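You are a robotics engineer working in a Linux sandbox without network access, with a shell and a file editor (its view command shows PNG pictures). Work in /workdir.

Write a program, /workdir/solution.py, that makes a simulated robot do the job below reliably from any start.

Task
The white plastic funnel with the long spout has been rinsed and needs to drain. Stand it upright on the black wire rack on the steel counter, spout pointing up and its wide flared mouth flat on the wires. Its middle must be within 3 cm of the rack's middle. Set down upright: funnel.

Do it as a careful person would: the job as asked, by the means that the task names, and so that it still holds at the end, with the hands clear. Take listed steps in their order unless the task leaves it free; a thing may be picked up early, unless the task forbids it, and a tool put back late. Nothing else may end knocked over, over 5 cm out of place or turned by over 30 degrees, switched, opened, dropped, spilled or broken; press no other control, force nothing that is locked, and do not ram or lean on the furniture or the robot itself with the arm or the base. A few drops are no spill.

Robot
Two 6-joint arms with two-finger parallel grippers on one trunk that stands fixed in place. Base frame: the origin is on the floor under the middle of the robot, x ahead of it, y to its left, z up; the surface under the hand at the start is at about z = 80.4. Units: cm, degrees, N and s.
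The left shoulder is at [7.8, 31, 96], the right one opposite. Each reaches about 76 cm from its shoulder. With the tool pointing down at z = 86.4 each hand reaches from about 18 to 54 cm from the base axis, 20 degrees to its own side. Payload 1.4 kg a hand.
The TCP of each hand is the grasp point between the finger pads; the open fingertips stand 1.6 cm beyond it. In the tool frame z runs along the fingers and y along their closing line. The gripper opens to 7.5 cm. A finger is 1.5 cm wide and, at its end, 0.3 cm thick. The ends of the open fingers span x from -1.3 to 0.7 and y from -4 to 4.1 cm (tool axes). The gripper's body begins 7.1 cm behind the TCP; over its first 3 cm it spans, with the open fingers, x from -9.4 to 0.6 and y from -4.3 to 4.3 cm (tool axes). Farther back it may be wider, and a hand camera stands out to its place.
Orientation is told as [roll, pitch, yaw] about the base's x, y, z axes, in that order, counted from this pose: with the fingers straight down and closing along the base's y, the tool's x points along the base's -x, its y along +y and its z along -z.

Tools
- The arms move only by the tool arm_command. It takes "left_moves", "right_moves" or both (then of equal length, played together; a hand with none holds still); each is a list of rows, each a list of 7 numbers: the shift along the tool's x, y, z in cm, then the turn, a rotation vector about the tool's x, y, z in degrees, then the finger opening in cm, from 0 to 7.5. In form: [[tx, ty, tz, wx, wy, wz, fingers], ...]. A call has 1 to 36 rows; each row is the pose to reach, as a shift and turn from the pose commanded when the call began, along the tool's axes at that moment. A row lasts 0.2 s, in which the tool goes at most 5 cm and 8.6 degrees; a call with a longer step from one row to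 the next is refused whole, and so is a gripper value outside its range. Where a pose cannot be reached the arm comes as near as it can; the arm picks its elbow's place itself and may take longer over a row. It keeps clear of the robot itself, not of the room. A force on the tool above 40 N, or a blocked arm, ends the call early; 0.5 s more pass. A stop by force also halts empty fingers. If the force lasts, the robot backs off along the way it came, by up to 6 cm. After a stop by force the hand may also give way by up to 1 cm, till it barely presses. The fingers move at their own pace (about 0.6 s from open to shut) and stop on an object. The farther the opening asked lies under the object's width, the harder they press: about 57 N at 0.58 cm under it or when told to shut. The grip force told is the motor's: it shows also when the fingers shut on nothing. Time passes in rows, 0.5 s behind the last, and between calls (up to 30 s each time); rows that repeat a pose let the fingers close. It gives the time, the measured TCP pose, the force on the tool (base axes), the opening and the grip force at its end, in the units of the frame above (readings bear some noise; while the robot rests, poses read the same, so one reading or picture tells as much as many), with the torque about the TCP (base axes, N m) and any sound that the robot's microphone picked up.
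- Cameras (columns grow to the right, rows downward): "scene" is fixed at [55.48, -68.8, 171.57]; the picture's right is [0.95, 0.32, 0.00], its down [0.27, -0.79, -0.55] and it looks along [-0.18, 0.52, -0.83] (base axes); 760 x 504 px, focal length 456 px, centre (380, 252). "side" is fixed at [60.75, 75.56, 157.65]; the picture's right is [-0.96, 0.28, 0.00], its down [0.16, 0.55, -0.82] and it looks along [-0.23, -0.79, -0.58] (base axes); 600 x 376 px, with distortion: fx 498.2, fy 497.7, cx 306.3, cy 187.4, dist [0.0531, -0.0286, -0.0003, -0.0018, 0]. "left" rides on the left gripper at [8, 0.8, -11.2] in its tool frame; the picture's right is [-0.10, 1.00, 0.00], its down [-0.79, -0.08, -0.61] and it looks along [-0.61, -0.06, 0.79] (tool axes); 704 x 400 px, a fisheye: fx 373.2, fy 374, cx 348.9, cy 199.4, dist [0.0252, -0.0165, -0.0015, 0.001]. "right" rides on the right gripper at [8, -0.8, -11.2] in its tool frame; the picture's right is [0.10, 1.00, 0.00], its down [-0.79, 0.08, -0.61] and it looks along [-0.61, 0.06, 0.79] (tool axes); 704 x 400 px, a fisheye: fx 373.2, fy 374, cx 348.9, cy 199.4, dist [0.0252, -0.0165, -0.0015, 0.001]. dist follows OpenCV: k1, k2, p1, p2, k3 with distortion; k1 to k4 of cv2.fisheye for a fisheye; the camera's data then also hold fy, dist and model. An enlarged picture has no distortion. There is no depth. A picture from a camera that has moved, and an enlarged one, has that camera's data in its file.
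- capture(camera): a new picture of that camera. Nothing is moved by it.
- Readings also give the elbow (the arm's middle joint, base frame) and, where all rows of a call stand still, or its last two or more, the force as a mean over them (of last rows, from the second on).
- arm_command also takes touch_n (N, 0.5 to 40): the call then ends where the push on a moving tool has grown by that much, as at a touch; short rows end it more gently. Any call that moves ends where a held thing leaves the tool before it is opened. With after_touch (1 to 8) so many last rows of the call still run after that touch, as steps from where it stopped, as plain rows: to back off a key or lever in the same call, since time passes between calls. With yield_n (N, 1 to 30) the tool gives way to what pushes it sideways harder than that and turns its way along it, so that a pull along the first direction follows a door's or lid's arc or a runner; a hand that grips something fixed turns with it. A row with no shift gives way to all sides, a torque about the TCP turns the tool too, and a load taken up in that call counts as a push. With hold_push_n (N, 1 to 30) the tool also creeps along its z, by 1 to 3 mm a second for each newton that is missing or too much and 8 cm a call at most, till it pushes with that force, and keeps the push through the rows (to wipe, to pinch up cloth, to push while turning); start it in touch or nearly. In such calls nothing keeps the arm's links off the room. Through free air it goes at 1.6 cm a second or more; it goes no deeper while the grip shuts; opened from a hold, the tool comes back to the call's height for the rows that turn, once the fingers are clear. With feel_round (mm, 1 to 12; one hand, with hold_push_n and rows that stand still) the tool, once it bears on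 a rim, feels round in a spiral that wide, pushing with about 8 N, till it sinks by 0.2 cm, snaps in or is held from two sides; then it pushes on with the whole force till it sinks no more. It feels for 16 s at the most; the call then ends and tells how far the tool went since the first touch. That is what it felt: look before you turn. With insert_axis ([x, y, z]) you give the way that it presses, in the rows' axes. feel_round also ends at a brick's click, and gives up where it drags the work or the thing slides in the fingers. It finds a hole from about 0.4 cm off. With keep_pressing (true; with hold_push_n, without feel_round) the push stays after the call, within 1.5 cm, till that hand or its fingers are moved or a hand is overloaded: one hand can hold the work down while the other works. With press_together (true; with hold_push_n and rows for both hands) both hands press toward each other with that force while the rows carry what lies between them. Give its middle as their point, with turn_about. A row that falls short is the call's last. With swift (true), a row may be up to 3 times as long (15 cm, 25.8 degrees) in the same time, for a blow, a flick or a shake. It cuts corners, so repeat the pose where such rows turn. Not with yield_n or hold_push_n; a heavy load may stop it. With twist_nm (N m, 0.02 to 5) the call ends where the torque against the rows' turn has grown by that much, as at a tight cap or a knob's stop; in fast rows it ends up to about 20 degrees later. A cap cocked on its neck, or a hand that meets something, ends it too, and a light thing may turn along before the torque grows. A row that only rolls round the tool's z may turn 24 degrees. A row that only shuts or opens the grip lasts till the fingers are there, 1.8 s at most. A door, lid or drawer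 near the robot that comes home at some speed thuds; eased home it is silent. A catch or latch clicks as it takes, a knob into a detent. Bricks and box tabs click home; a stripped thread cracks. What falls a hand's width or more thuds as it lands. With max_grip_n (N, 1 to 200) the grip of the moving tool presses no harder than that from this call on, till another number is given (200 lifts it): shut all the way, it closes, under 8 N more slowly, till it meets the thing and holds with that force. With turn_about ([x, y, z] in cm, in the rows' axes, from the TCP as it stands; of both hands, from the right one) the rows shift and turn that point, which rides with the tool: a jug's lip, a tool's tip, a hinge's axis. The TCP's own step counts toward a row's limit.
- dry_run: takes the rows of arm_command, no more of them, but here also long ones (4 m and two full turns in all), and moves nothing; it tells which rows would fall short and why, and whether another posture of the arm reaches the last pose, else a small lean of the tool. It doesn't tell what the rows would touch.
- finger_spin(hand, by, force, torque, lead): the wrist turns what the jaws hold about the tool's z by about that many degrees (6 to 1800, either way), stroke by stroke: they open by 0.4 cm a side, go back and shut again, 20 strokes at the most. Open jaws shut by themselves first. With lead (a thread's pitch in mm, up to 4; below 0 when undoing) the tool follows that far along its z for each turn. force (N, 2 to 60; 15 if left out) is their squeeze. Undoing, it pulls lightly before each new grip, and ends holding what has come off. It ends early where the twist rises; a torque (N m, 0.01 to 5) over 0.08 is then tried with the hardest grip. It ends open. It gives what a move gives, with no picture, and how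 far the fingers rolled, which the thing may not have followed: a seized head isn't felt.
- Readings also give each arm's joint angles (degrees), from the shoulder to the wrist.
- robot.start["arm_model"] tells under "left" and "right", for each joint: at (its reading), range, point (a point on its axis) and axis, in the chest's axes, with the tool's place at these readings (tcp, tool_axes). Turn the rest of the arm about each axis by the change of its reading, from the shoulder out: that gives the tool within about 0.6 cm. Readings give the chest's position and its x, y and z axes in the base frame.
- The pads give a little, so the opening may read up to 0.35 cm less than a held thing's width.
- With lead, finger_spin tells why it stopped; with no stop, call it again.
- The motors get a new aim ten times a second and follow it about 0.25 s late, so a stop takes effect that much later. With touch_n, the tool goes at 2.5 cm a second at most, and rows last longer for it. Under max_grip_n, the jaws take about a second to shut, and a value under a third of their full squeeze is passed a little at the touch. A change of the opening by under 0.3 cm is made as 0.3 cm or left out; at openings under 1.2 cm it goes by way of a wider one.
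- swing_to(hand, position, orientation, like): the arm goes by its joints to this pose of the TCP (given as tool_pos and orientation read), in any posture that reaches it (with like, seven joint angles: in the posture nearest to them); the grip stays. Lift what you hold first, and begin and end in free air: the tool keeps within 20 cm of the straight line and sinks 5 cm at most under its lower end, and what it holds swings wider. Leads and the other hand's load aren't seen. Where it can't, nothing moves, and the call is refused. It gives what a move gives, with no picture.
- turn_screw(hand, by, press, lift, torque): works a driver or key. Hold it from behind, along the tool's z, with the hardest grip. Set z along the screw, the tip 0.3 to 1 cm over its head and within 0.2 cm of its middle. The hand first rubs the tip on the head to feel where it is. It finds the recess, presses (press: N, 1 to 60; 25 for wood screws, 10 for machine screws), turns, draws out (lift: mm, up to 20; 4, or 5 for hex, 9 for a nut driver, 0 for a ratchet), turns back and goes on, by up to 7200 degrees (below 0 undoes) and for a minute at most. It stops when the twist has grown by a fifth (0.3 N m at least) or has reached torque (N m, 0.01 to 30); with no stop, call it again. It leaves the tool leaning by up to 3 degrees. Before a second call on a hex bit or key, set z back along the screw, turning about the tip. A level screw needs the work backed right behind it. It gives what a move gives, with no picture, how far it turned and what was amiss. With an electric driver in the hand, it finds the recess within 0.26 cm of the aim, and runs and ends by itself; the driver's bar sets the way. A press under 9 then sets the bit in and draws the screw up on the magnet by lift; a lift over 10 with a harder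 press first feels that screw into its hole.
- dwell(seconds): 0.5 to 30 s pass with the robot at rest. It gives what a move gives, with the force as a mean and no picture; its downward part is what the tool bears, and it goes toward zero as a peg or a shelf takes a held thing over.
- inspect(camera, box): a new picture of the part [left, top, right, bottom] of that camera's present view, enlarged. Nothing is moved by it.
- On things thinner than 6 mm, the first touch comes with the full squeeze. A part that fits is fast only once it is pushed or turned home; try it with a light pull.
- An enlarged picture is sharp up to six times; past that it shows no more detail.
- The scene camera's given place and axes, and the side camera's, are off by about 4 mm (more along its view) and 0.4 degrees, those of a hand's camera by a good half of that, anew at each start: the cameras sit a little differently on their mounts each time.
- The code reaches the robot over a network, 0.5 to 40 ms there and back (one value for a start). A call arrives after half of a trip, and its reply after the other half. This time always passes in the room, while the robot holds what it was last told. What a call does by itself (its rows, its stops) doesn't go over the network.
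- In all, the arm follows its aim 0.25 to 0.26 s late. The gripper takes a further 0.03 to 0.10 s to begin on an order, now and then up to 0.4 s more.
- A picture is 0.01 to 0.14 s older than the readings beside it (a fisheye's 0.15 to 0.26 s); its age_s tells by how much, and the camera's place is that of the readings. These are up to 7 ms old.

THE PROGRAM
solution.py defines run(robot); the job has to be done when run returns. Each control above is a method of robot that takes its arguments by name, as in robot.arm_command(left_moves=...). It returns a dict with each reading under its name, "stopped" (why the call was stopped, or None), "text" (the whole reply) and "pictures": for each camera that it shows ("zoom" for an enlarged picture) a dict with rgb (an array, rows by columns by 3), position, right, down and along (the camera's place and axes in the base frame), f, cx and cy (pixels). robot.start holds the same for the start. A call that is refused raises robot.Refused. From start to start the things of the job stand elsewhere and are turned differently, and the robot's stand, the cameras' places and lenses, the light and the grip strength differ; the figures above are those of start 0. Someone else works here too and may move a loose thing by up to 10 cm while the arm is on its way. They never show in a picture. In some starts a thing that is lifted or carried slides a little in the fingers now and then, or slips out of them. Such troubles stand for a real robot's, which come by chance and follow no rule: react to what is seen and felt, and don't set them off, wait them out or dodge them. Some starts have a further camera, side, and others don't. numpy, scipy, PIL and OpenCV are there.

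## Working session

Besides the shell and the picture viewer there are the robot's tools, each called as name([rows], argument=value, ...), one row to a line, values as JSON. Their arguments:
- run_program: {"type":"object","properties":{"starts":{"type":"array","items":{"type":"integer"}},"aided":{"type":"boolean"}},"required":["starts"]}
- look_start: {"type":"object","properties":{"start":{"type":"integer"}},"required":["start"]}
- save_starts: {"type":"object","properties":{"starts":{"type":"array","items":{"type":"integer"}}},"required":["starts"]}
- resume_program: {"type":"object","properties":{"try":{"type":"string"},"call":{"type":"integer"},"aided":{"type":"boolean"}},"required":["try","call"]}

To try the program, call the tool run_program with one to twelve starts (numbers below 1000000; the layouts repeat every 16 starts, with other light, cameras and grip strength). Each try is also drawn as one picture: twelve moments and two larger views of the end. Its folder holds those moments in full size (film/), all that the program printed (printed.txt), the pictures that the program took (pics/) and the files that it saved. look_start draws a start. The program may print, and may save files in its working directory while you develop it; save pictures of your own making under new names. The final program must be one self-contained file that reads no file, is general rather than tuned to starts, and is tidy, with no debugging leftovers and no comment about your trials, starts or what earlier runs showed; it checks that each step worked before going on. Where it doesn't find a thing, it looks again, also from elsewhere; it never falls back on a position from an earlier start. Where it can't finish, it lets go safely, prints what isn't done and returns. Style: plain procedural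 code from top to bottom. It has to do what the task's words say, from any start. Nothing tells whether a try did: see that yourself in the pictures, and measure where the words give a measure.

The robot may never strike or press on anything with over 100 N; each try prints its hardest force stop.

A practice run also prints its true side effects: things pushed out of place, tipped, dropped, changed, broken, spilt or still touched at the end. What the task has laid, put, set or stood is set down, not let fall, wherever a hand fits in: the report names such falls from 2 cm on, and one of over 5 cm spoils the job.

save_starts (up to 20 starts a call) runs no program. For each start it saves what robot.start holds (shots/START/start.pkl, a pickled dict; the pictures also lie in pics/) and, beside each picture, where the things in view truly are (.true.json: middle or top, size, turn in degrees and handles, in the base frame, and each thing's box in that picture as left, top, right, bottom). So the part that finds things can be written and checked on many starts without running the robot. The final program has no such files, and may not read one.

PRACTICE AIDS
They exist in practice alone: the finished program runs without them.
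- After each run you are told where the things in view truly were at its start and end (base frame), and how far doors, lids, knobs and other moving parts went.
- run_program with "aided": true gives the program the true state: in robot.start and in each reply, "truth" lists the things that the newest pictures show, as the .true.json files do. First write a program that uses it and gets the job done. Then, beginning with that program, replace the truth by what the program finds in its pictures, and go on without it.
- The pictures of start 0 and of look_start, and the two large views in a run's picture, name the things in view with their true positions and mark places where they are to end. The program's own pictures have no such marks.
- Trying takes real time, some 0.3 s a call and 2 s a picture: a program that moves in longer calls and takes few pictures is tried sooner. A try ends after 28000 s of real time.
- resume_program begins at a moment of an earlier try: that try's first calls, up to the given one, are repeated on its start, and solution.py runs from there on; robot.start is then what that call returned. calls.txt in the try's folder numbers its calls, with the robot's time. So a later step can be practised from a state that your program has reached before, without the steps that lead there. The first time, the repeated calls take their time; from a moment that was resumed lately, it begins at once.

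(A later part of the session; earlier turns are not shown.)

View /workdir/dev/z.png

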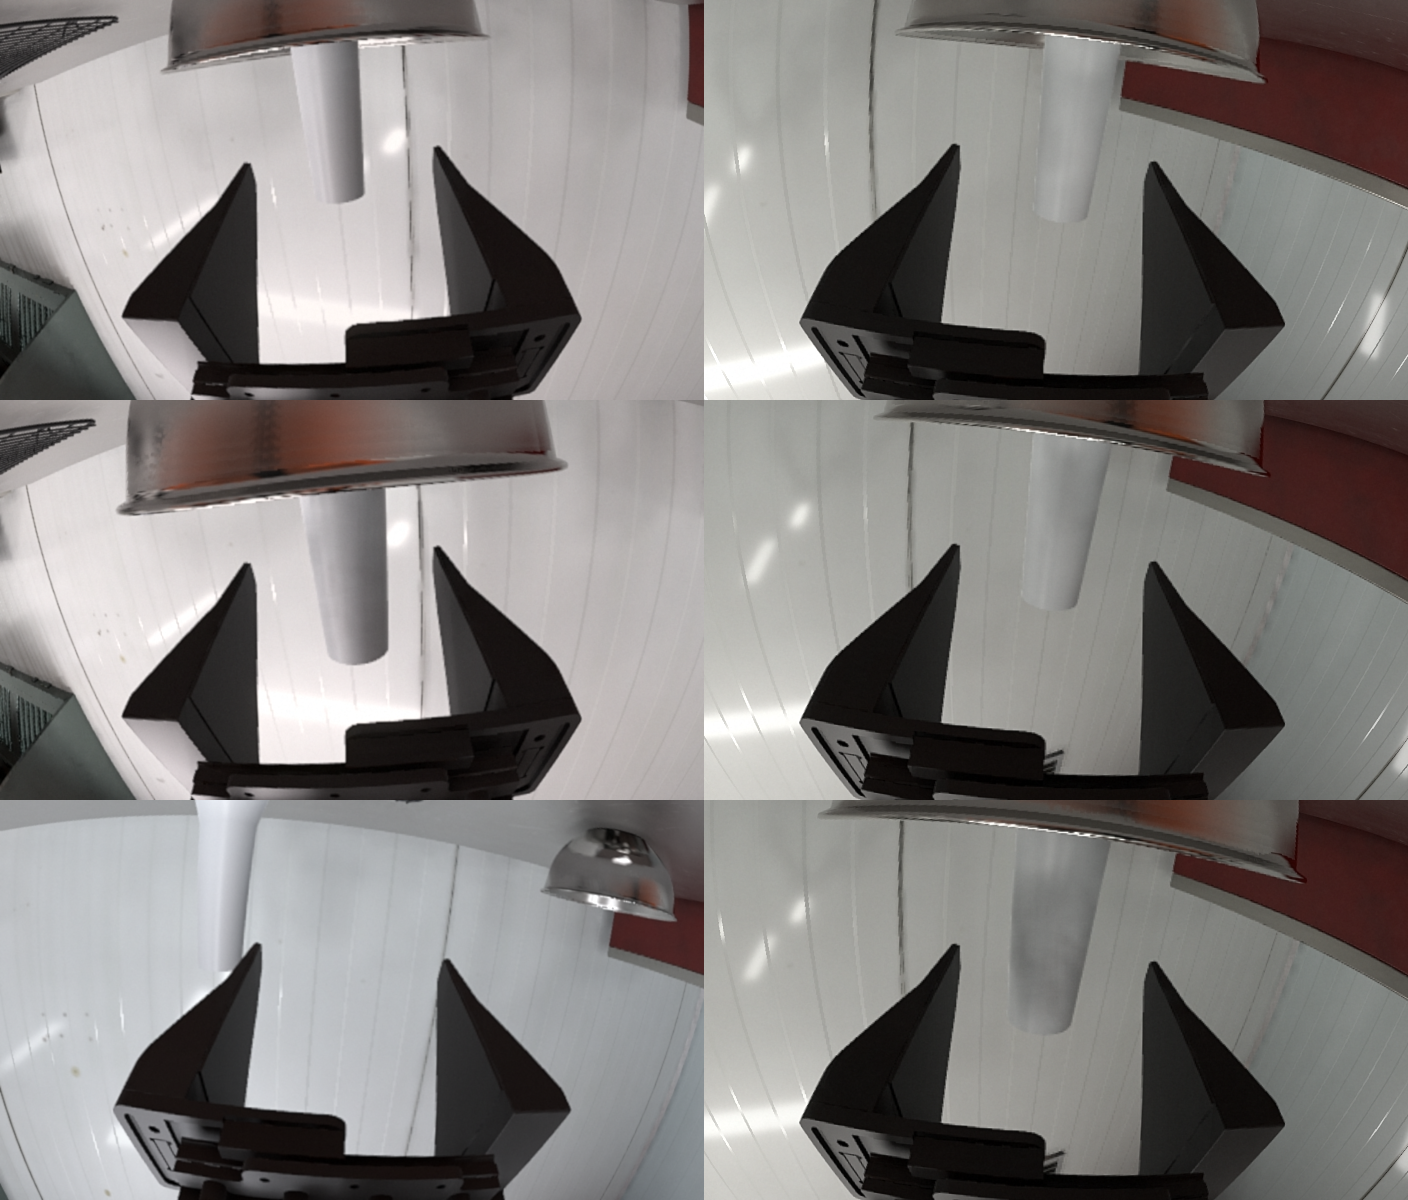

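```bash
cd /workdir && md5sum solution.py && wc solution.py && sed -n 1,420p solution.py
```

```text
76ef26e7524d5e44a4f55e54dd68ccc9  solution.py
  817  5638 42230 solution.py
"""Stand the funnel on its mouth in the middle of the wire rack.

The funnel, the rack and the bowl are found by matching their outlines to the pictures. A hand takes the
funnel by its spout and sets it down, on the way for the other hand if one alone can't reach. This is
repeated until the pictures show it standing in the rack's middle. Units are cm and degrees, in the base frame.
"""
import cv2
import numpy as np
from scipy.ndimage import maximum_filter1d, uniform_filter1d
from scipy.spatial.transform import Rotation

UP = np.array([0.0, 0.0, 1.0])

# The things. The funnel's foot is the middle of its mouth, and its axis runs from there to the spout's tip.
COUNTER_Z = 80.4
WORK_AREA = np.array([[25.0, -65.0], [95.0, 55.0]])
RACK_Z, RACK_HALF = COUNTER_Z + 1.8, np.array([19.75, 12.75])
BOWL_FLOOR, BOWL_Z, BOWL_RADIUS = COUNTER_Z + 1.1, COUNTER_Z + 9.0, 9.2
LENGTH, MID_SPOUT = 16.85, 12.0
FUNNEL_H = np.array([0.0, 0.55, 0.6, 2.65, 4.95, 6.95, LENGTH])
FUNNEL_R = np.array([4.62, 4.62, 3.75, 3.68, 2.56, 1.98, 1.57])
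FUNNEL_RINGS = [(0.0, 3.6), (0.0, 4.62), (0.55, 4.62), (0.6, 3.75), (LENGTH, 1.57), (LENGTH, 1.44)]
SPOUT_TAPER = 0.083  # cm of width for each cm of length

# How much each part of the funnel's outline counts: the bell, either side of the spout, its tip, and the
# weakest of the last three. The bowl hides the bell from a hand's camera, and the hand hides the spout it holds.
RESTING_SHARES = np.array([0.3, 0.15, 0.15, 0.25, 0.15])
APPROACH_SHARES = np.array([0.1, 0.2, 0.2, 0.3, 0.2])
HELD_SHARES = np.array([0.8, 0.05, 0.05, 0.1, 0.0])
BELL, TIP, WEAKEST = 0, 3, 4

# The robot. In tool axes, HAND_BALLS (x, y, z, radius) cover the open fingers, the body and the camera,
# and FINGER_OUTLINE runs round one half of the gripper as that camera sees it.
HANDS = ("left", "right")
ARM_FOOT = {"left": np.array([6.0, 30.0, 96.0]), "right": np.array([6.0, -30.0, 96.0])}
SHOULDER_OUT, UPPER_ARM, FOREARM, WRIST_LINK, ELBOW_KINK = 2.0, 26.4, 25.2, 7.4, 13.76
STRETCH = 50.2  # from the shoulder to the forearm's end; a straighter arm can't be steered well
MOST_BEND = 85.0  # of the wrist against the forearm
WRIST_IN_TOOL = np.array([-4.4, 0.0, -16.65])
TOOL_DOWN = np.diag([-1.0, 1.0, -1.0])
TOOL_LEVEL = np.array([[0.0, 0.0, 1.0], [0.0, 1.0, 0.0], [-1.0, 0.0, 0.0]])
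HAND_BALLS = np.array(
    [[x, side * 3.8, z, r] for side in (-1, 1) for x, z, r in
     ((-0.3, 1.0, 0.6), (0.0, -3.0, 1.0), (-4.5, -3.0, 1.0), (0.0, -7.5, 1.0), (-8.8, -8.0, 1.2), (-4.4, -11.0, 4.5))]
    + [[-4.4, 0.0, -17.0, 5.5], [4.0, 0.0, -13.0, 2.0], [8.6, 0.0, -12.0, 2.0]])
FINGER_OUTLINE = np.array([[-5.5, 3.3, -2.2], [-1.5, 3.4, 2.0], [0.7, 3.4, 2.0], [0.7, 4.4, 2.0], [0.7, 6.5, -6.0], [0.7, 5.0, -11.0]])
OPEN = 7.5

# The work. A grip is the height on the funnel and the angle by which the fingers point toward its mouth.
GRIPS = np.array([[height, angle] for height in (10.5, 12.0, 13.5) for angle in (10, 16, 22, *range(30, 180, 10))
                  if (LENGTH - height) * np.sin(np.radians(angle)) < 5.0])
GRIP_COST = ((GRIPS[:, 1] - 22) / 60) ** 2 + 0.2 * (GRIPS[:, 0] - 10.5)
GRIP_DEPTH, STANDOFF, HOVER = 0.4, 9.0, 3.5
GRIP_FORCE = 25.0  # N, for a standing funnel; one that leans needs more, or it turns between the fingers
USUAL_DROOP, MOST_DROOP = 1.0, 3.5  # how much lower than it reads the soft arm holds its hand
ASIDE = {"left": 120.0, "right": -120.0}
LOOKOUTS = [("left", -10.0), ("right", 10.0), ("left", -40.0), ("right", 40.0), ("right", -15.0), ("left", 15.0)]
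NEAR_MIDDLE, ATTEMPTS = 1.6, 10


# Geometry

def unit(vectors):
    return vectors / np.linalg.norm(vectors, axis=-1, keepdims=True)


def turn(vectors):
    return Rotation.from_rotvec(vectors, degrees=True).as_matrix()


def angle_between(a, b):
    return np.degrees(np.arccos(np.clip(np.sum(a * b, axis=-1), -1.0, 1.0)))


def level_distance(a, b):
    return np.linalg.norm(a[..., :2] - b[..., :2], axis=-1)


def grid(*axes):
    return np.stack(np.meshgrid(*axes, indexing="ij"), -1).reshape(-1, len(axes))


def frame_along(direction):
    """Three square unit rows, the first along direction one way or the other."""
    return np.linalg.svd(direction[None])[2]


def measured(arms, hand):
    """The tool's pose as last read: its place, and its axes as columns."""
    reading = arms["reading"]
    axes = Rotation.from_euler("xyz", reading[hand + "_orientation"], degrees=True).as_matrix() @ TOOL_DOWN
    return np.array(reading[hand + "_tool_pos"], float), axes


def climb(score, start, spread, random, rounds=8, count=300):
    """Maximise score (of an array of parameter rows) by sampling ever closer round the best rows."""
    best, covariance = np.array(start, float), np.diag(np.square(spread))
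    for _ in range(rounds):
        rows = random.multivariate_normal(best, covariance, count)
        rows[0] = best
        values = score(rows)
        order = np.argsort(-values)[: count // 10]
        offsets = rows[order] - rows[order].mean(0)
        best, covariance = rows[order[0]], 0.15 * covariance + offsets.T @ offsets / len(order)
    return best, float(values[order[0]])


# Pictures

def make_view(picture):
    """A picture without distortion, also as log brightness, with its camera and a mask of what counts in it."""
    rgb = picture["rgb"]
    lens = np.array([[picture["f"], 0, picture["cx"] - 0.5], [0, picture.get("fy", picture["f"]), picture["cy"] - 0.5], [0, 0, 1.0]])
    if "dist" in picture:
        model = cv2.fisheye if picture["model"] == "fisheye" else cv2
        maps = model.initUndistortRectifyMap(lens, np.array(picture["dist"], float), np.eye(3), lens, rgb.shape[1::-1], cv2.CV_32FC1)
        rgb = cv2.remap(rgb, *maps, cv2.INTER_CUBIC, borderMode=cv2.BORDER_REPLICATE)
    axes = np.array([picture["right"], picture["down"], picture["along"]], float)
    rgb = rgb.astype(np.float32)
    return {"eye": np.array(picture["position"], float), "matrix": lens @ axes, "f": picture["f"],
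            "size": np.array(rgb.shape[1::-1]), "rgb": rgb, "log": np.log(rgb + 20.0), "clear": np.ones_like(rgb[..., 0])}


def project(view, points):
    q = (points - view["eye"]).astype(np.float32) @ view["matrix"].T.astype(np.float32)
    return q[..., :2] / np.maximum(q[..., 2:], 0.1)


def sample(view, image, points):
    return cv2.remap(image, project(view, points), None, cv2.INTER_LINEAR)


def pixels_per_cm(view, point):
    return view["f"] / np.linalg.norm(point - view["eye"])


def take_view(robot, arms, camera):
    """A new view; in that of a hand's camera the open gripper is masked."""
    view = {**make_view(robot.capture(camera=camera)["pictures"][camera]), "camera": camera}
    if camera in HANDS:
        pos, axes = measured(arms, camera)
        gripper = np.vstack([FINGER_OUTLINE, FINGER_OUTLINE[::-1] * [1, -1, 1]])
        cv2.fillPoly(view["clear"], [project(view, pos + gripper @ axes.T).astype(np.int32)], 0)
    return view


def close_up(robot, view, point, reach):
    """A fixed camera's enlarged view of what lies within reach of point; a hand's camera is near enough as it is."""
    box = np.clip(project(view, point) + reach * pixels_per_cm(view, point) * np.array([[-1], [1]]), 0, view["size"]).astype(int)
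    if view["camera"] in HANDS or min(box[1] - box[0]) < 30:
        return view
    return make_view(robot.inspect(camera=view["camera"], box=box.ravel().tolist())["pictures"]["zoom"])


def edge_map(view, blur, faint=0.015):
    """Edge strength from 0 to 1, as a vector at twice the edge's angle."""
    image = cv2.GaussianBlur(view["log"], (0, 0), blur)
    gx, gy = cv2.Scharr(image, -1, 1, 0, scale=1 / 32), cv2.Scharr(image, -1, 0, 1, scale=1 / 32)
    energy = (gx * gx + gy * gy).mean(2)
    floor = 6 * np.percentile(energy[::4, ::4], 25) + (faint / blur) ** 2
    gain = (view["clear"] / (energy + floor)).astype(np.float32)
    return np.dstack([(gx * gx - gy * gy).mean(2) * gain, (2 * gx * gy).mean(2) * gain])


def blue_map(view, blur):
    """How bluish the picture is, whatever its brightness."""
    red, green, blue = cv2.split(np.log(cv2.GaussianBlur(view["rgb"], (0, 0), blur) + 2.0))
    return blue - 0.7 * green - 0.3 * red


def wire_map(view, scale):
    """Strength of thin dark lines, from 0 to 1."""
    grey = cv2.GaussianBlur(view["log"].mean(2), (0, 0), max(0.6, 0.07 * scale))
    size = 2 * int(max(2, 0.45 * scale)) + 1
    depth = cv2.morphologyEx(grey, cv2.MORPH_BLACKHAT, cv2.getStructuringElement(cv2.MORPH_ELLIPSE, (size, size))) ** 2
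    return depth / (depth + 0.12 ** 2)


def edge_support(view, edges, outlines, tangents):
    """How well the picture's edges agree with each of several like outlines, point by point."""
    typical = outlines[len(outlines) // 2]
    along = unit(project(view, typical + 0.1 * tangents) - project(view, typical - 0.1 * tangents) + 1e-6)
    found = sample(view, edges, outlines)
    return found[..., 0] * (along[:, 1] ** 2 - along[:, 0] ** 2) - found[..., 1] * (2 * along[:, 0] * along[:, 1])


def ring(radius, height, count):
    """Points and tangents of a level circle round the z axis."""
    t = np.linspace(0, 2 * np.pi, count, endpoint=False)
    return np.stack([radius * np.cos(t), radius * np.sin(t), np.full(count, height)], -1), np.stack([-np.sin(t), np.cos(t), 0 * t], -1)


# The rack, as (x, y, z, yaw) of the middle of its top, and the bowl, as the middle of its rim

def rack_lines():
    """Points on the rack's frame, on its wires, in its meshes and on the bare counter round it."""
    frame, near, far = (np.vstack([grid(np.arange(-18, 19), [-b, b]), grid([-a, a], np.arange(-11, 12))])
                        for a, b in RACK_HALF + [[0.0], [1.2], [2.4]])
    across, lengthwise = np.arange(-14, 15) * 1.25, np.arange(-3, 4) * 3.25
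    gaps_x, gaps_y = np.arange(-14.5, 15) * 1.25, np.arange(-3.5, 4) * 3.25
    return frame, np.vstack([grid(across, gaps_y), grid(gaps_x, lengthwise)]), grid(gaps_x, gaps_y), np.vstack([near, far])


def rack_points(racks, local):
    """Where these points of the rack's own plane lie, for each of several poses."""
    c, s = np.cos(np.radians(racks[:, 3:])), np.sin(np.radians(racks[:, 3:]))
    x, y = local.T
    return racks[:, None, :3] + np.stack([c * x - s * y, s * x + c * y, np.zeros((len(racks), len(x)))], -1)


def outside_rack(rack, points):
    """How far points lie beyond the rack's edge, seen from above; below 0 within it."""
    return np.max(np.abs((points - rack[:3]) @ turn(rack[3] * UP))[..., :2] - RACK_HALF, axis=-1)


def search_rack(view):
    """The rack's rough pose: a field of wires with bare counter round it, in the picture as seen from above."""
    cell, reach = 0.5, 28.0
    xs, ys = (np.arange(low - reach, high + reach, cell) for low, high in WORK_AREA.T)
    wires = wire_map(view, pixels_per_cm(view, np.append(WORK_AREA.mean(0), RACK_Z)))
    above = sample(view, cv2.GaussianBlur(wires, (0, 0), 1.0), grid(xs, ys, [RACK_Z]).reshape(len(xs), len(ys), 3))
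    steps = np.arange(-reach, reach + cell, cell)
    patch = grid(steps, steps, [0.0]).reshape(len(steps), len(steps), 3)
    found = []
    for yaw in np.arange(0.0, 180.0, 3.0):
        out = outside_rack(np.array([0.0, 0.0, 0.0, yaw]), patch)
        parts = ((out < 0, 1.0), (np.abs(out) < 0.5, 0.5), ((out > 0.8) & (out < 3.5), -1.5))
        template = sum(weight * part / part.sum() for part, weight in parts).astype(np.float32)
        _, value, _, (j, i) = cv2.minMaxLoc(cv2.matchTemplate(above, template, cv2.TM_CCORR))
        found.append([value, xs[i] + reach, ys[j] + reach, RACK_Z, yaw])
    return np.array(max(found)[1:])


def fit_rack(view, rack):
    """The rack's pose near a rough one, and by how much its frame and its wires stand out there."""
    scale = pixels_per_cm(view, rack[:3])
    sharp, lines, random = wire_map(view, scale), rack_lines(), np.random.default_rng(0)
    for blur, spread, weights in ((0.35, [1.0, 1.0, 0.3, 2.0], (1, 0, 0, -1)), (0.08, [0.2, 0.2, 0.4, 0.4], (1, 1, -1, 0))):
        wires = cv2.GaussianBlur(sharp, (0, 0), blur * scale)

        def score(rows):
            total = sum(weight * sample(view, wires, rack_points(rows, part)).mean(1) for weight, part in zip(weights, lines) if weight)
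            return total - 0.003 * (rows[:, 2] - RACK_Z) ** 2

        rack, _ = climb(score, rack, spread, random, count=400)
    frame, on_wires, meshes, around = (sample(view, sharp, rack_points(rack[None], part)).mean() for part in lines)
    return rack, np.array([frame - around, on_wires - meshes])


def find_rack(robot, view):
    """The rack's pose, or None where this view doesn't show it."""
    rough = search_rack(view)
    rack, contrast = fit_rack(close_up(robot, view, rough[:3], 24.0), rough)
    return rack if np.all(contrast > [0.3, 0.1]) else None


def find_bowl(view, near):
    """Where the bowl's rim shows within 12 cm of near; taken to be at near where it doesn't show."""
    near = np.append(near[:2], BOWL_Z)
    edges = cv2.GaussianBlur(edge_map(view, 0.8), (0, 0), 0.15 * pixels_per_cm(view, near))
    points, tangents = ring(BOWL_RADIUS, 0.0, 48)
    places = near + grid(np.arange(-12, 12.1, 0.5), np.arange(-12, 12.1, 0.5), [0.0])
    values = edge_support(view, edges, points + places[:, None], tangents).mean(1)
    return places[values.argmax()] if values.max() > 0.33 else near


# The funnel, as (foot, axis)

def funnel_outline(funnel, eye, step):
    """The funnel's edges as seen from eye, and points on its plain face.

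    The edges come as points, tangents and part numbers: 0 the bell, 1 and 2 the upper spout's sides, 3 its tip.
    """
    foot, axis = funnel
    eye_h = (eye - foot) @ axis
    toward = unit(eye - foot - eye_h * axis + 1e-6)
    eye_r = (eye - foot) @ toward
    h = np.arange(1.0, LENGTH, step)
    r = np.interp(h, FUNNEL_H, FUNNEL_R)
    slope = (np.interp(h + 0.1, FUNNEL_H, FUNNEL_R) - np.interp(h - 0.1, FUNNEL_H, FUNNEL_R)) / 0.2
    c = (r + slope * (eye_h - h)) / max(eye_r, 1e-3)
    h, r, slope, c = (values[np.abs(c) < 0.95] for values in (h, r, slope, c))
    lines = [(np.stack([r * c, r * s, h], -1), np.stack([slope * c, slope * s, np.ones_like(h)], -1))
             for s in (np.sqrt(1 - c * c), -np.sqrt(1 - c * c))]
    lines += [ring(radius, height, int(np.sqrt(radius) * 7 / step)) for height, radius in FUNNEL_RINGS]
    points, tangents = (np.vstack(arrays) for arrays in zip(*lines))
    rays = points[:, None] + unit([eye_r, 0, eye_h] - points)[:, None] * np.geomspace(0.1, 20, 40)[:, None]
    hidden = np.sum(np.hypot(rays[..., 0], rays[..., 1]) < np.interp(rays[..., 2], FUNNEL_H, FUNNEL_R, 0, 0) - 0.02, axis=1)
    seen = hidden == hidden.min()
    parts = np.select([points[:, 2] < 7.0, points[:, 2] < 10.5, points[:, 2] == LENGTH, points[:, 1] > 0], [0, -1, 3, 1], 2)
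    face_h, t = grid(np.arange(3.0, 15.1, 1.5), [-0.4, 0.0, 0.4]).T
    face_r = np.interp(face_h, FUNNEL_H, FUNNEL_R)
    face = np.stack([face_r * np.cos(t), face_r * np.sin(t), face_h], -1)
    frame = np.array([toward, np.cross(axis, toward), axis])
    return foot + points[seen] @ frame, tangents[seen] @ frame, parts[seen], foot + face @ frame


def search_funnel(view, tilts, keep):
    """The best few rough poses of a funnel that rests in the work area at one of these tilts."""
    scale = pixels_per_cm(view, np.append(WORK_AREA.mean(0), COUNTER_Z))
    edges, wires = cv2.GaussianBlur(edge_map(view, 0.8), (0, 0), 0.15 * scale), wire_map(view, scale)
    shifts = grid(np.arange(-7, 7, 0.5), np.arange(-7, 7, 0.5), [0.0])[:, None]
    found = []
    for tilt in np.radians(tilts):
        height = BOWL_FLOOR + FUNNEL_R[0] * np.sin(tilt)
        for foot in grid(*(np.arange(low + 7, high + 7, 14.0) for low, high in WORK_AREA.T), [height]):
            for axis in ring(np.sin(tilt), np.cos(tilt), max(1, int(48 * np.sin(tilt))))[0]:
                points, tangents, _, face = funnel_outline((foot, axis), view["eye"], 1.0)
                values = edge_support(view, edges, points + shifts, tangents).mean(1) - 0.3 * sample(view, wires, face + shifts).mean(1)
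                found.append((values.max(), foot + shifts[values.argmax(), 0], axis))
    chosen = []
    for _, foot, axis in sorted(found, key=lambda item: -item[0]):
        if len(chosen) < keep and all(np.linalg.norm(foot - other) > 3 or angle_between(axis, way) > 20 for other, way in chosen):
            chosen.append((foot, axis))
    return chosen


def fit_funnel(view, guess, shift, lean, shares, white_wall=False):
    """The best pose within shift (cm) and lean (degrees) of a guess, and the support that it has there.

    The support tells for each part of the outline how well it shows, and shares weighs the parts. Against the
    white wall the funnel shows mainly by being bluer; there the wall's seams are ignored, what is burnt out
    is left open, and the guess counts for more. A pose is a row of three shifts and two leans, each within 1.
    """
    pivot = guess[0] + MID_SPOUT * guess[1]
    shifts = frame_along(pivot - view["eye"]) * [[min(shift, 3.0)], [shift], [shift]]
    leans = frame_along(guess[1])[1:] * lean
    scale = pixels_per_cm(view, pivot)
    wires, burnt = wire_map(view, scale), cv2.GaussianBlur(view["clear"] * (view["rgb"][..., 1:].min(2) > 248), (0, 0), 2.0)
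    if white_wall:
        view = {**view, "log": cv2.morphologyEx(view["log"], cv2.MORPH_CLOSE, np.ones((7, 7)))}
    sharp = edge_map(view, np.clip(0.07 * scale, 0.8, 1.5), 0.007 if white_wall else 0.015)
    stages = [(spread, cv2.GaussianBlur(sharp, (0, 0), blur * scale), blue_map(view, (0.08 + blur / 2) * scale), 0.12 + blur)
              for spread, blur in ((0.6, 0.2), (0.25, 0.08), (0.1, 0.02))]
    random = np.random.default_rng(0)

    def pose(row):
        axis = turn(row[3:] @ leans) @ guess[1]
        return pivot + row[:3] @ shifts - MID_SPOUT * axis, axis

    def outline(row):
        foot, axis = pose(row)
        points, tangents, parts, face = funnel_outline((foot, axis), view["eye"], 0.5)
        normals = unit(np.cross(tangents, points - view["eye"]))
        core = foot + np.clip((points - foot) @ axis, 2.0, LENGTH - 2.0)[:, None] * axis
        normals *= np.sign(np.sum(normals * (points - core), axis=1, keepdims=True))
        members = (parts == np.arange(4)[:, None]) & (sample(view, view["clear"], points[None]) > 0.9)
        points, face = ((p - pivot - row[:3] @ shifts) @ turn(row[3:] @ leans) for p in (points, face))
        return points, tangents, normals, members / np.maximum(members.sum(1, keepdims=True), [[25], [6], [6], [5]]), face

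    def match(rows, edges, blue, gap, points, tangents, normals, members, face):
        turns, places = turn(rows[:, 3:] @ leans).transpose(0, 2, 1), (pivot + rows[:, :3] @ shifts)[:, None]
        outlines = points @ turns + places
        found = edge_support(view, edges, outlines, tangents)
        stray = np.sum(0.01 * rows ** 2 + np.maximum(np.abs(rows) - 1, 0), axis=1)
        if white_wall:
            bluer = sample(view, blue, outlines - gap * normals) - sample(view, blue, outlines + gap * normals)
            found = np.maximum(found, 0.45 * found + 0.55 * np.tanh(bluer / 0.011) * sample(view, view["clear"], outlines))
            found = np.maximum(found, 0.45 * sample(view, burnt, outlines) + np.minimum(found, 0))
            stray += 0.015 * level_distance(places[:, 0], pivot) ** 2
        support = found @ members.T
        support = np.column_stack([support, support[:, 1:].min(1)])
        clutter = sample(view, wires, face @ turns + places).mean(1)
        return support @ shares - 0.3 * clutter - stray, support

    seeds = random.uniform(-1, 1, (12000, 5))
    fits = []
    for row in seeds[np.argsort(-match(seeds, *stages[0][1:], *outline(np.zeros(5)))[0])[:6]]:
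        for spread, *maps in stages:
            lines = outline(row)
            row, value = climb(lambda rows: match(rows, *maps, *lines)[0], row, spread / np.array([shift] * 3 + [lean / 6] * 2), random, 6)
        fits.append((value, row))
    row = max(fits, key=lambda fit: fit[0])[1]
    return pose(row), match(row[None], *stages[-1][1:], *outline(row))[1][0]


def find_funnel(robot, view):
    """The funnel's pose, standing, leaning or lying, or None where this view doesn't show it.

    Standing, it looks much like lying with its spout turned away; the whole ring of its tip tells the two apart.
    """
    fits = []
    for tilts, keep, least_tip, doubt in (([0], 2, 0.8, 0.0), ([15, 30, 45, 60, 80, 100], 6, 0.0, 0.04)):
        for foot, axis in search_funnel(view, tilts, keep):
            funnel, support = fit_funnel(close_up(robot, view, foot + 8 * axis, 12.0), (foot, axis), 2.0, 14.0, RESTING_SHARES)
            floating = max(funnel[0][2] - FUNNEL_R[0] * np.hypot(*funnel[1][:2]) - RACK_Z - 2.0, 0.0)
            fits.append((support @ RESTING_SHARES - doubt - 0.05 * floating, support[TIP], funnel))
        value, tip, funnel = max(fits, key=lambda fit: fit[0])
        if value > 0.56 and tip > least_tip:
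            return funnel
    return None


# The arms. A tool pose is (place, axes as columns). The same pose in the arm's own terms is a wrist row:
# the wrist's bearing, radius and height from the arm's foot, then the tool's dip, veer and roll.

def wrist_of(hand, pose):
    pos, axes = pose
    offset = pos + axes @ WRIST_IN_TOOL - ARM_FOOT[hand]
    outward = unit(offset * [1, 1, 0])
    local = np.stack([outward, np.cross(UP, outward), np.broadcast_to(UP, outward.shape)], -2) @ axes @ TOOL_LEVEL.T
    bearing, dip, veer, roll = np.degrees([
        np.arctan2(outward[..., 1], outward[..., 0]), np.arctan2(-local[..., 2, 0], local[..., 0, 0]),
        np.arcsin(np.clip(local[..., 1, 0], -1, 1)), np.arctan2(-local[..., 1, 2], local[..., 1, 1])])
    return np.stack([bearing, np.sum(offset * outward, -1), offset[..., 2], dip, veer, roll], -1)


def pose_of(hand, wrists):
    bearings = turn(wrists[..., :1] * UP)
    axes = bearings @ Rotation.from_euler("YZX", wrists[..., 3:], degrees=True).as_matrix() @ TOOL_LEVEL
    return ARM_FOOT[hand] + bearings[..., 0] * wrists[..., 1:2] + UP * wrists[..., 2:3] - axes @ WRIST_IN_TOOL, axes


def forearm_end(wrists):
    """How far out from the shoulder and how far above it the forearm ends."""
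    dip = np.radians(wrists[..., 3])
    return wrists[..., 1] - SHOULDER_OUT - WRIST_LINK * np.cos(dip), wrists[..., 2] + WRIST_LINK * np.sin(dip)


def wrist_bend(wrists):
```

```bash
cd /workdir && sed -n 420,820p solution.py
```

```text
def wrist_bend(wrists):
    out, up = forearm_end(wrists)
    span = np.hypot(out, up)
    fold = np.arccos(np.clip((FOREARM ** 2 + span ** 2 - UPPER_ARM ** 2) / (2 * FOREARM * span), -1, 1))
    return wrists[..., 3] + np.degrees(np.arctan2(up, out) - fold) - ELBOW_KINK


def strain(wrists):
    """A cost that grows toward the arm's limits and is infinite beyond them."""
    out, up = forearm_end(wrists)
    span = np.hypot(out, up)
    loads = ((span, 43.0, STRETCH - 0.8), (span, 16.0, 10.0), (out, 12.0, 4.0), (np.abs(wrist_bend(wrists)), 65.0, MOST_BEND),
             (np.abs(wrists[..., 4]), 0.0, 75.0), (np.abs(wrists[..., 5]), 0.0, 112.0))
    used = np.maximum([(value - easy) / (limit - easy) for value, easy, limit in loads], 0)
    return np.where(used.max(0) > 1, np.inf, 3 * np.sum(used ** 2, axis=0))


def backed_off(pose, distance):
    return pose[0] - distance * pose[1][..., 2], pose[1]


def ball_centres(pose, balls):
    return pose[0][..., None, :] + balls[:, :3] @ np.swapaxes(pose[1], -1, -2)


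def tucked(bearing):
    """The wrist row of a hand that is drawn in and held high."""
    return np.array([bearing, 23.0, 29.0, 70.0, 0.0, 0.0])


def route(hand, start, end, balls, columns):
    """Wrist rows from over start to end, raised so that the balls clear the rack and the columns (x, y, top, radius)."""
    first, last = wrist_of(hand, start), wrist_of(hand, end)
    path = np.linspace(first, last, 2 + int(np.linalg.norm((last - first) * [1, 1, 1, 0.4, 0.4, 0.4])))
    centres = ball_centres(pose_of(hand, path), balls)
    near = level_distance(centres[:, :, None], columns) < balls[:, 3:] + columns[:, 3] + 2.5
    floor = np.where(near, columns[:, 2] + 4.0, RACK_Z + HOVER).max(-1)
    rise = np.maximum(floor + balls[:, 3] - centres[..., 2], 0).max(1)
    path[:, 2] += uniform_filter1d(maximum_filter1d(rise, 7), 7)
    return np.vstack([path, last])


def lag(arms, hand):
    """From where the soft arm has got to, to where it is aimed."""
    return arms["aim"][hand][0] - measured(arms, hand)[0]


def grip_width(arms, hand):
    return arms["reading"][hand + "_grip_width"]


def follow(robot, arms, hand, path, pace):
    """Move through these wrist rows at up to pace (cm a row), gently at both ends; False if the hand doesn't get there."""
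    path = np.vstack([wrist_of(hand, arms["aim"][hand]), path])
    path = np.linspace(path[:-1], path[1:], 8, axis=1).reshape(-1, 6)
    path[:, 3] -= np.maximum(wrist_bend(path) - MOST_BEND, 0)
    out, up = forearm_end(path)
    path[:, 1] -= np.maximum(out - np.sqrt(np.maximum(STRETCH ** 2 - up ** 2, 0)), 0)
    steps = np.linalg.norm(np.diff(pose_of(hand, path)[0], axis=0), axis=1)
    turns = np.abs(np.diff(path[:, [0, 3, 4, 5]], axis=0)).sum(1)
    effort = np.append(0, np.cumsum(np.maximum(steps, turns / 2))) / pace
    s = np.append(np.linspace(0, 1, int(1.5 * effort[-1]) + 2)[1:], 1.0)
    wrists = np.column_stack([np.interp(s * s * (3 - 2 * s) * effort[-1], effort, column) for column in path.T])
    for part in np.array_split(wrists, np.ceil(len(wrists) / 36)):
        (pos, axes), (aim_pos, aim_axes) = pose_of(hand, part), arms["aim"][hand]
        rows = np.column_stack([(pos - aim_pos) @ aim_axes, Rotation.from_matrix(aim_axes.T @ axes).as_rotvec(degrees=True),
                                np.full(len(part), arms["opening"][hand])])
        arms["reading"] = robot.arm_command(**{hand + "_moves": rows.tolist()})
        arms["aim"][hand] = pos[-1], axes[-1]
        if arms["reading"]["stopped"] or "out of reach" in arms["reading"]["text"] or np.linalg.norm(lag(arms, hand)) > 4.0:
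            arms["aim"][hand] = measured(arms, hand)
            return False
    return True


def move_to(robot, arms, hand, pose, pace=1.2):
    return follow(robot, arms, hand, wrist_of(hand, pose), pace)


def raise_by(robot, arms, hand, height):
    pos, axes = arms["aim"][hand]
    return move_to(robot, arms, hand, (pos + height * UP, axes))


def holds(arms, hand):
    return arms["opening"][hand] < OPEN and 2.6 < grip_width(arms, hand) < 4.3


def set_fingers(robot, arms, hand, opening, force=GRIP_FORCE):
    arms["opening"][hand] = opening
    arms["reading"] = robot.arm_command(**{hand + "_moves": [[0, 0, 0, 0, 0, 0, opening]] * 2}, max_grip_n=force)


def swing(robot, arms, hand, bearing):
    """Turn a hand that is drawn in to another bearing. There it hardly sags, so its aim is taken afresh from the readings."""
    arrived = follow(robot, arms, hand, tucked(bearing), 4.0)
    arms["aim"][hand] = measured(arms, hand)
    return arrived


def park(robot, arms, hand):
    """Raise the hand above all that stands on the counter, draw it in and turn it aside; False if it stays blocked."""
    everything = np.array([[0.0, 0.0, RACK_Z + LENGTH - 1.0, np.inf]])
    for pace in (3.5, 1.5, 1.5):
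        start = arms["aim"][hand]
        path = route(hand, start, pose_of(hand, tucked(wrist_of(hand, start)[0])), HAND_BALLS, everything)
        if follow(robot, arms, hand, path, pace) and swing(robot, arms, hand, ASIDE[hand]):
            return True
    return False


# Planning. world holds the funnel, the rack and the bowl as last seen.

def clearance(world, pose):
    """The hand's least distance from the counter, the rack and the bowl's wall."""
    centres, radii = ball_centres(pose, HAND_BALLS), HAND_BALLS[:, 3]
    ground = np.where(outside_rack(world["rack"], centres) < radii + 1.0, RACK_Z, COUNTER_Z)
    wall = np.hypot(level_distance(centres, world["bowl"]) - BOWL_RADIUS, np.maximum(centres[..., 2] - BOWL_Z, 0))
    return np.min(np.minimum(centres[..., 2] - ground, wall - 0.7) - radii, axis=-1)


def best_grasps(world, hand, funnel):
    """For each of GRIPS, the cost and the tool pose of taking the funnel from the side that suits this hand best."""
    foot, axis = funnel
    across = unit(np.cross(axis, (foot - ARM_FOOT[hand]) * [1, 1, 0]) + 1e-6)
    sides = ring(1.0, 0.0, 36)[0] @ np.array([np.cross(across, axis), across, axis])
    height, angle = GRIPS[:, 0, None, None], np.radians(GRIPS[:, 1, None, None])
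    x, z = -np.sin(angle) * sides - np.cos(angle) * axis, np.cos(angle) * sides - np.sin(angle) * axis
    pose = foot + height * axis + GRIP_DEPTH * z, np.stack([x, np.cross(z, x), z], -1)
    gaps = np.array([clearance(world, backed_off(pose, part * STANDOFF)) for part in (0.0, 0.5, 1.0)])
    cost = strain(wrist_of(hand, pose)) + 0.3 * strain(wrist_of(hand, backed_off(pose, STANDOFF)))
    cost += np.where((gaps.min(0) < -0.2) | (gaps[-1] < MOST_DROOP), np.inf, 0.5 * np.maximum(2.5 - gaps.min(0), 0) ** 2)
    best = np.arange(len(GRIPS)), cost.argmin(1)
    return cost[best], pose[0][best], pose[1][best]


def resting_places(world):
    """Where the funnel can stand, and a cost for each place: on the rack, in the bowl or on the counter between."""
    rack, bowl = world["rack"], world["bowl"]
    on_rack = rack[:3] + np.vstack([np.zeros(3)] + [ring(radius, 0.0, 12)[0] for radius in (1.5, 4.0, 6.5, 10.0, 13.0)])
    on_rack = on_rack[outside_rack(rack, on_rack) < -6.2]
    corners = np.array([rack[:3], bowl, world["funnel"][0] + 6 * world["funnel"][1]])
    mix = grid(np.arange(9), np.arange(7)) / 8
    mix = mix[mix.sum(1) <= 1]
    between = corners[0] + mix @ (corners[1:] - corners[0])
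    between = between[(outside_rack(rack, between) > 6.0) & (level_distance(between, bowl) > BOWL_RADIUS + 7.5)]
    places = np.vstack([on_rack, between * [1, 1, 0] + COUNTER_Z * UP, np.append(bowl[:2], BOWL_FLOOR)])
    distance = level_distance(places, rack)
    return places, np.where(distance < NEAR_MIDDLE, 1.5 * distance, 2.0 + 0.1 * distance + 3.0 * (places[:, 2] < RACK_Z - 0.1))


def rate_places(world):
    """The resting places, and by hand, place and grip the tool's axes and the cost of finishing the job from there."""
    places, fees = resting_places(world)
    grasps = [[best_grasps(world, hand, (place, UP)) for place in places] for hand in HANDS]
    costs, axes = (np.array([[grasp[k] for grasp in row] for row in grasps]) for k in (0, 2))
    costs += GRIP_COST + fees[:, None]
    final = level_distance(places, world["rack"]) < NEAR_MIDDLE
    onward = np.min(costs + costs[:, final].min(1, keepdims=True), axis=(0, 2))
    return places, axes, costs + np.where(final, 0.0, onward)[:, None]


def plan_grasp(world):
    """The hand, the grip and the tool pose with which to take the funnel, or None where no grasp leads on."""
    grasps = [best_grasps(world, hand, world["funnel"]) for hand in HANDS]
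    costs = rate_places(world)[2].min(1) + [grasp[0] for grasp in grasps]
    side, grip = np.unravel_index(costs.argmin(), costs.shape)
    return (HANDS[side], grip, (grasps[side][1][grip], grasps[side][2][grip])) if np.isfinite(costs.min()) else None


def plan_place(world, hand, grip):
    """The best place for the funnel in this hand and grip, with the tool's axes there, or None."""
    places, axes, costs = rate_places(world)
    side = HANDS.index(hand)
    best = costs[side, :, grip].argmin()
    return (places[best], axes[side, best, grip]) if np.isfinite(costs[side, best, grip]) else None


# The steps of the job

def fixed_cameras(robot):
    return [camera for camera in ("scene", "side") if camera in robot.start["pictures"]]


def levelled(rack, funnel):
    """Both as seen by one camera, less that camera's error in height."""
    error = (rack[2] - RACK_Z) * UP
    return rack - np.append(error, 0.0), funnel and (funnel[0] - error, funnel[1])


def grounded(funnel, rack, eye):
    """A standing funnel slid along the line of sight to the height of the rack or the bowl's floor; any other as it is."""
    foot, axis = funnel
    rise = (RACK_Z if outside_rack(rack, foot) < 0 else BOWL_FLOOR) - foot[2]
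    sight = foot + MID_SPOUT * axis - eye
    return (foot + sight * rise / sight[2], axis) if angle_between(axis, UP) < 6.0 and abs(rise) < 2.5 else funnel


def survey(robot, arms, last):
    """Find the things with the fixed cameras, else with the hands' cameras from several places; None if that fails."""
    world = {}
    for camera, bearing in [(camera, None) for camera in fixed_cameras(robot)] + LOOKOUTS:
        if camera in HANDS:
            swing(robot, arms, camera, bearing)
        view = take_view(robot, arms, camera)
        if camera in HANDS:
            swing(robot, arms, camera, ASIDE[camera])
        rack, funnel = find_rack(robot, view), find_funnel(robot, view)
        if rack is not None:
            rack, funnel = levelled(rack, funnel)
            funnel = funnel and grounded(funnel, rack, view["eye"])
        seen = {} if rack is None else {"rack": rack}
        if funnel:
            seen.update(funnel=funnel, bowl=find_bowl(view, last["bowl"] if last else funnel[0]))
        if len(seen) == 3:
            return seen
        world = {**seen, **world}
    return world if len(world) == 3 else None


def stands_in_middle(world, tolerance):
    foot, axis = world["funnel"]
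    return angle_between(axis, UP) < 6.0 and abs(foot[2] - RACK_Z) < 2.0 and level_distance(foot, world["rack"]) < tolerance


def sight_spout(view, guess, doubt):
    """The funnel near a guess in a hand's view, the support of its weakest part, and whether it shows beyond doubt.

    The shading on a spout that stands much nearer can pass for the outline, so a nearer pose has to fit clearly worse.
    """
    nearer = guess[0] + 6.5 * unit((view["eye"] - guess[0]) * [1, 1, 0]), guess[1]
    (seen, support), (_, rival) = (fit_funnel(view, pose, doubt, 9.0, APPROACH_SHARES, white_wall=True) for pose in (guess, nearer))
    return seen, support[WEAKEST], support[WEAKEST] > 0.4 and support @ APPROACH_SHARES > max(rival @ APPROACH_SHARES + 0.07, 0.52)


def pick_up(robot, arms, world, hand, grip, pose, insist):
    """Bring the fingers round the spout, steered by the hand's camera, and shut them; True if they hold it.

    Where that camera doesn't find the spout the hand stops short, unless insist is set.
    """
    foot, axis = world["funnel"]
    heights = np.array([1.0, 5.0, 9.0, 13.0, 16.0])
    radii = np.interp(heights, FUNNEL_H, FUNNEL_R)
    columns = np.column_stack([foot + heights[:, None] * axis + radii[:, None] * UP, radii])
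    columns = np.vstack([columns, np.append(world["bowl"], BOWL_RADIUS)])
    standoff = backed_off(pose, STANDOFF)
    if not (swing(robot, arms, hand, wrist_of(hand, standoff)[0])
            and follow(robot, arms, hand, route(hand, arms["aim"][hand], standoff, HAND_BALLS, columns), 3.0)):
        return False
    shift, doubt = USUAL_DROOP * UP, 4.0
    for back in (4.0, 0.0):
        seen, weakest, sure = sight_spout(take_view(robot, arms, hand), (foot + shift, axis), doubt)
        spot = seen[0] + GRIPS[grip, 0] * (seen[1] - axis)
        if (sure and level_distance(spot, foot) < 3.2) or (insist and weakest > 0.3):
            shift, doubt = spot - foot, 2.0
        elif not insist:
            print("The spout isn't seen where it was; looking again.")
            return False
        if not move_to(robot, arms, hand, backed_off((pose[0] + shift + lag(arms, hand), pose[1]), back)):
            return False
    set_fingers(robot, arms, hand, 0.0, GRIP_FORCE + 0.5 * angle_between(axis, UP))
    return holds(arms, hand)


def as_held(arms, hand, funnel):
    """The funnel's foot and axis in the axes of the tool as it is aimed, with the grip's width and the arm's sag just then."""
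    pos, axes = arms["aim"][hand]
    return {"foot": (funnel[0] - pos) @ axes, "axis": funnel[1] @ axes, "width": grip_width(arms, hand), "sag": lag(arms, hand)[2]}


def sunk(arms, hand, held):
    """How much lower the funnel hangs by now: the arm sags, and a narrower grip tells how far the tapered spout has slid."""
    return lag(arms, hand)[2] - held["sag"] + max(held["width"] - grip_width(arms, hand), 0.0) / SPOUT_TAPER


def pose_over(held, place, axes, height):
    """The tool pose near these axes that holds the funnel upright at this height over place."""
    axes = Rotation.align_vectors([UP], [axes @ held["axis"]])[0].as_matrix() @ axes
    return place + height * UP - axes @ held["foot"], axes


def carry(robot, arms, world, hand, held, target):
    """Lift the funnel clear and bring it over the target, in short stretches and higher by as much as it has sunk."""
    flange = held["foot"] + ring(FUNNEL_R[0], 0.0, 12)[0] @ np.roll(frame_along(held["axis"]), -1, axis=0)
    balls = np.vstack([HAND_BALLS, np.column_stack([flange, np.zeros(12)]), np.append(held["foot"] + LENGTH * held["axis"], FUNNEL_R[-1])])
    path = route(hand, arms["aim"][hand], pose_over(held, *target, HOVER), balls, np.append(world["bowl"], BOWL_RADIUS)[None])
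    for stretch in [path[:1]] * 2 + np.array_split(path[1:], np.ceil(len(path) / 15)):
        higher = max(sunk(arms, hand, held), 0.0)
        if not (follow(robot, arms, hand, stretch + [0, 0, higher, 0, 0, 0], 2.2) and holds(arms, hand)):
            return False
    return True


def look_at_held(robot, arms, world, hand, held):
    """Bring the rack's place in world up to date and return the held funnel as the same camera sees it, or None."""
    pos, axes = arms["aim"][hand]
    guess = pos + axes @ held["foot"] - sunk(arms, hand, held) * UP, axes @ held["axis"]
    lean = min(4.0 + angle_between(world["funnel"][1], UP) / 3, 25.0)
    best, best_support = None, 0.55
    for camera in fixed_cameras(robot):
        view = take_view(robot, arms, camera)
        rack = find_rack(robot, view)
        if rack is None:
            continue
        funnel, support = fit_funnel(close_up(robot, view, guess[0] + 6 * guess[1], 13.0), guess, 4.0, lean, HELD_SHARES)
        rack, funnel = levelled(rack, funnel)
        if support[BELL] > best_support:
            world["rack"], best, best_support = rack, funnel, support[BELL]
        elif best is None:
            world["rack"] = rack
        if best_support > 0.7:
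            break
    return best


def bring_over_place(robot, arms, world, hand, grip):
    """Carry the funnel to just over its place, corrected by the pictures; False if it has left the fingers."""
    held, target = as_held(arms, hand, world["funnel"]), plan_place(world, hand, grip)
    for _ in range(4):
        arrived = carry(robot, arms, world, hand, held, target)
        if not holds(arms, hand):
            return False
        funnel = look_at_held(robot, arms, world, hand, held)
        foot = funnel[0] if funnel else target[0]
        held = as_held(arms, hand, funnel) if funnel else held
        target = plan_place(world, hand, grip) or target
        if arrived and level_distance(foot, target[0]) < 2.0:
            move_to(robot, arms, hand, pose_over(held, *target, 1.5 + max(sunk(arms, hand, held), 0.0)))
            break
    return holds(arms, hand)


def set_down(robot, arms, hand):
    """Lower the funnel in small steps until the hand sinks no more, then take the pressure off; False if it has left the fingers."""
    heights = [measured(arms, hand)[0][2]]
    while len(heights) < 24 and holds(arms, hand) and raise_by(robot, arms, hand, -0.7):
        heights.append(measured(arms, hand)[0][2])
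        under_way = heights[0] - heights[-1] > 0.4 or lag(arms, hand)[2] < -1.3
        if under_way and heights[-2] - heights[-1] < 0.1:
            raise_by(robot, arms, hand, 0.7)
            break
    return holds(arms, hand)


def let_go(robot, arms, hand):
    """Open the fingers, draw them back and park the hand; False if it doesn't come free."""
    for _ in range(3):
        set_fingers(robot, arms, hand, OPEN)
        if grip_width(arms, hand) > OPEN - 1.5:
            move_to(robot, arms, hand, backed_off(arms["aim"][hand], STANDOFF), 1.5)
            return park(robot, arms, hand)
    return False


def stand_funnel_on_rack(robot, arms):
    """Do the job; returns None when it is seen to be done, else what stood in the way."""
    for hand in HANDS:
        if not park(robot, arms, hand):
            return f"the {hand} arm is blocked"
    world, missed, fallen = survey(robot, arms, None), None, False
    for attempt in range(ATTEMPTS):
        if world is None:
            return "the funnel or the rack can't be found"
        if stands_in_middle(world, min(NEAR_MIDDLE + 0.2 * attempt, 2.5)) and not fallen:
            return None
        grasp = plan_grasp(world)
        if grasp is None:
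            return "neither hand can take the funnel to the rack's middle"
        hand, grip, pose = grasp
        unmoved = missed is not None and np.linalg.norm(missed - world["funnel"][0]) < 1.5
        missed = None
        if pick_up(robot, arms, world, hand, grip, pose, insist=unmoved):
            fallen = not (bring_over_place(robot, arms, world, hand, grip) and set_down(robot, arms, hand))
            if fallen:
                print("The fingers have lost their hold on the funnel; taking it again.")
        else:
            missed = world["funnel"][0]
        if not let_go(robot, arms, hand):
            return f"the {hand} hand doesn't come free"
        world = survey(robot, arms, world)
    return None if world and stands_in_middle(world, 2.8) else f"{ATTEMPTS} attempts didn't bring it there"


def run(robot):
    arms = {"reading": robot.start, "opening": dict.fromkeys(HANDS, OPEN)}
    arms["aim"] = {hand: measured(arms, hand) for hand in HANDS}
    try:
        trouble = stand_funnel_on_rack(robot, arms)
    except robot.Refused as refusal:
        trouble = f"the robot refused a call ({refusal})"
        for hand in HANDS:
            if holds(arms, hand):
                set_down(robot, arms, hand)
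                let_go(robot, arms, hand)
    if trouble:
        print(f"Not done: the funnel isn't seen standing in the middle of the rack, as {trouble}.")
    else:
        print("Done: the funnel stands on its mouth in the middle of the rack.")
```

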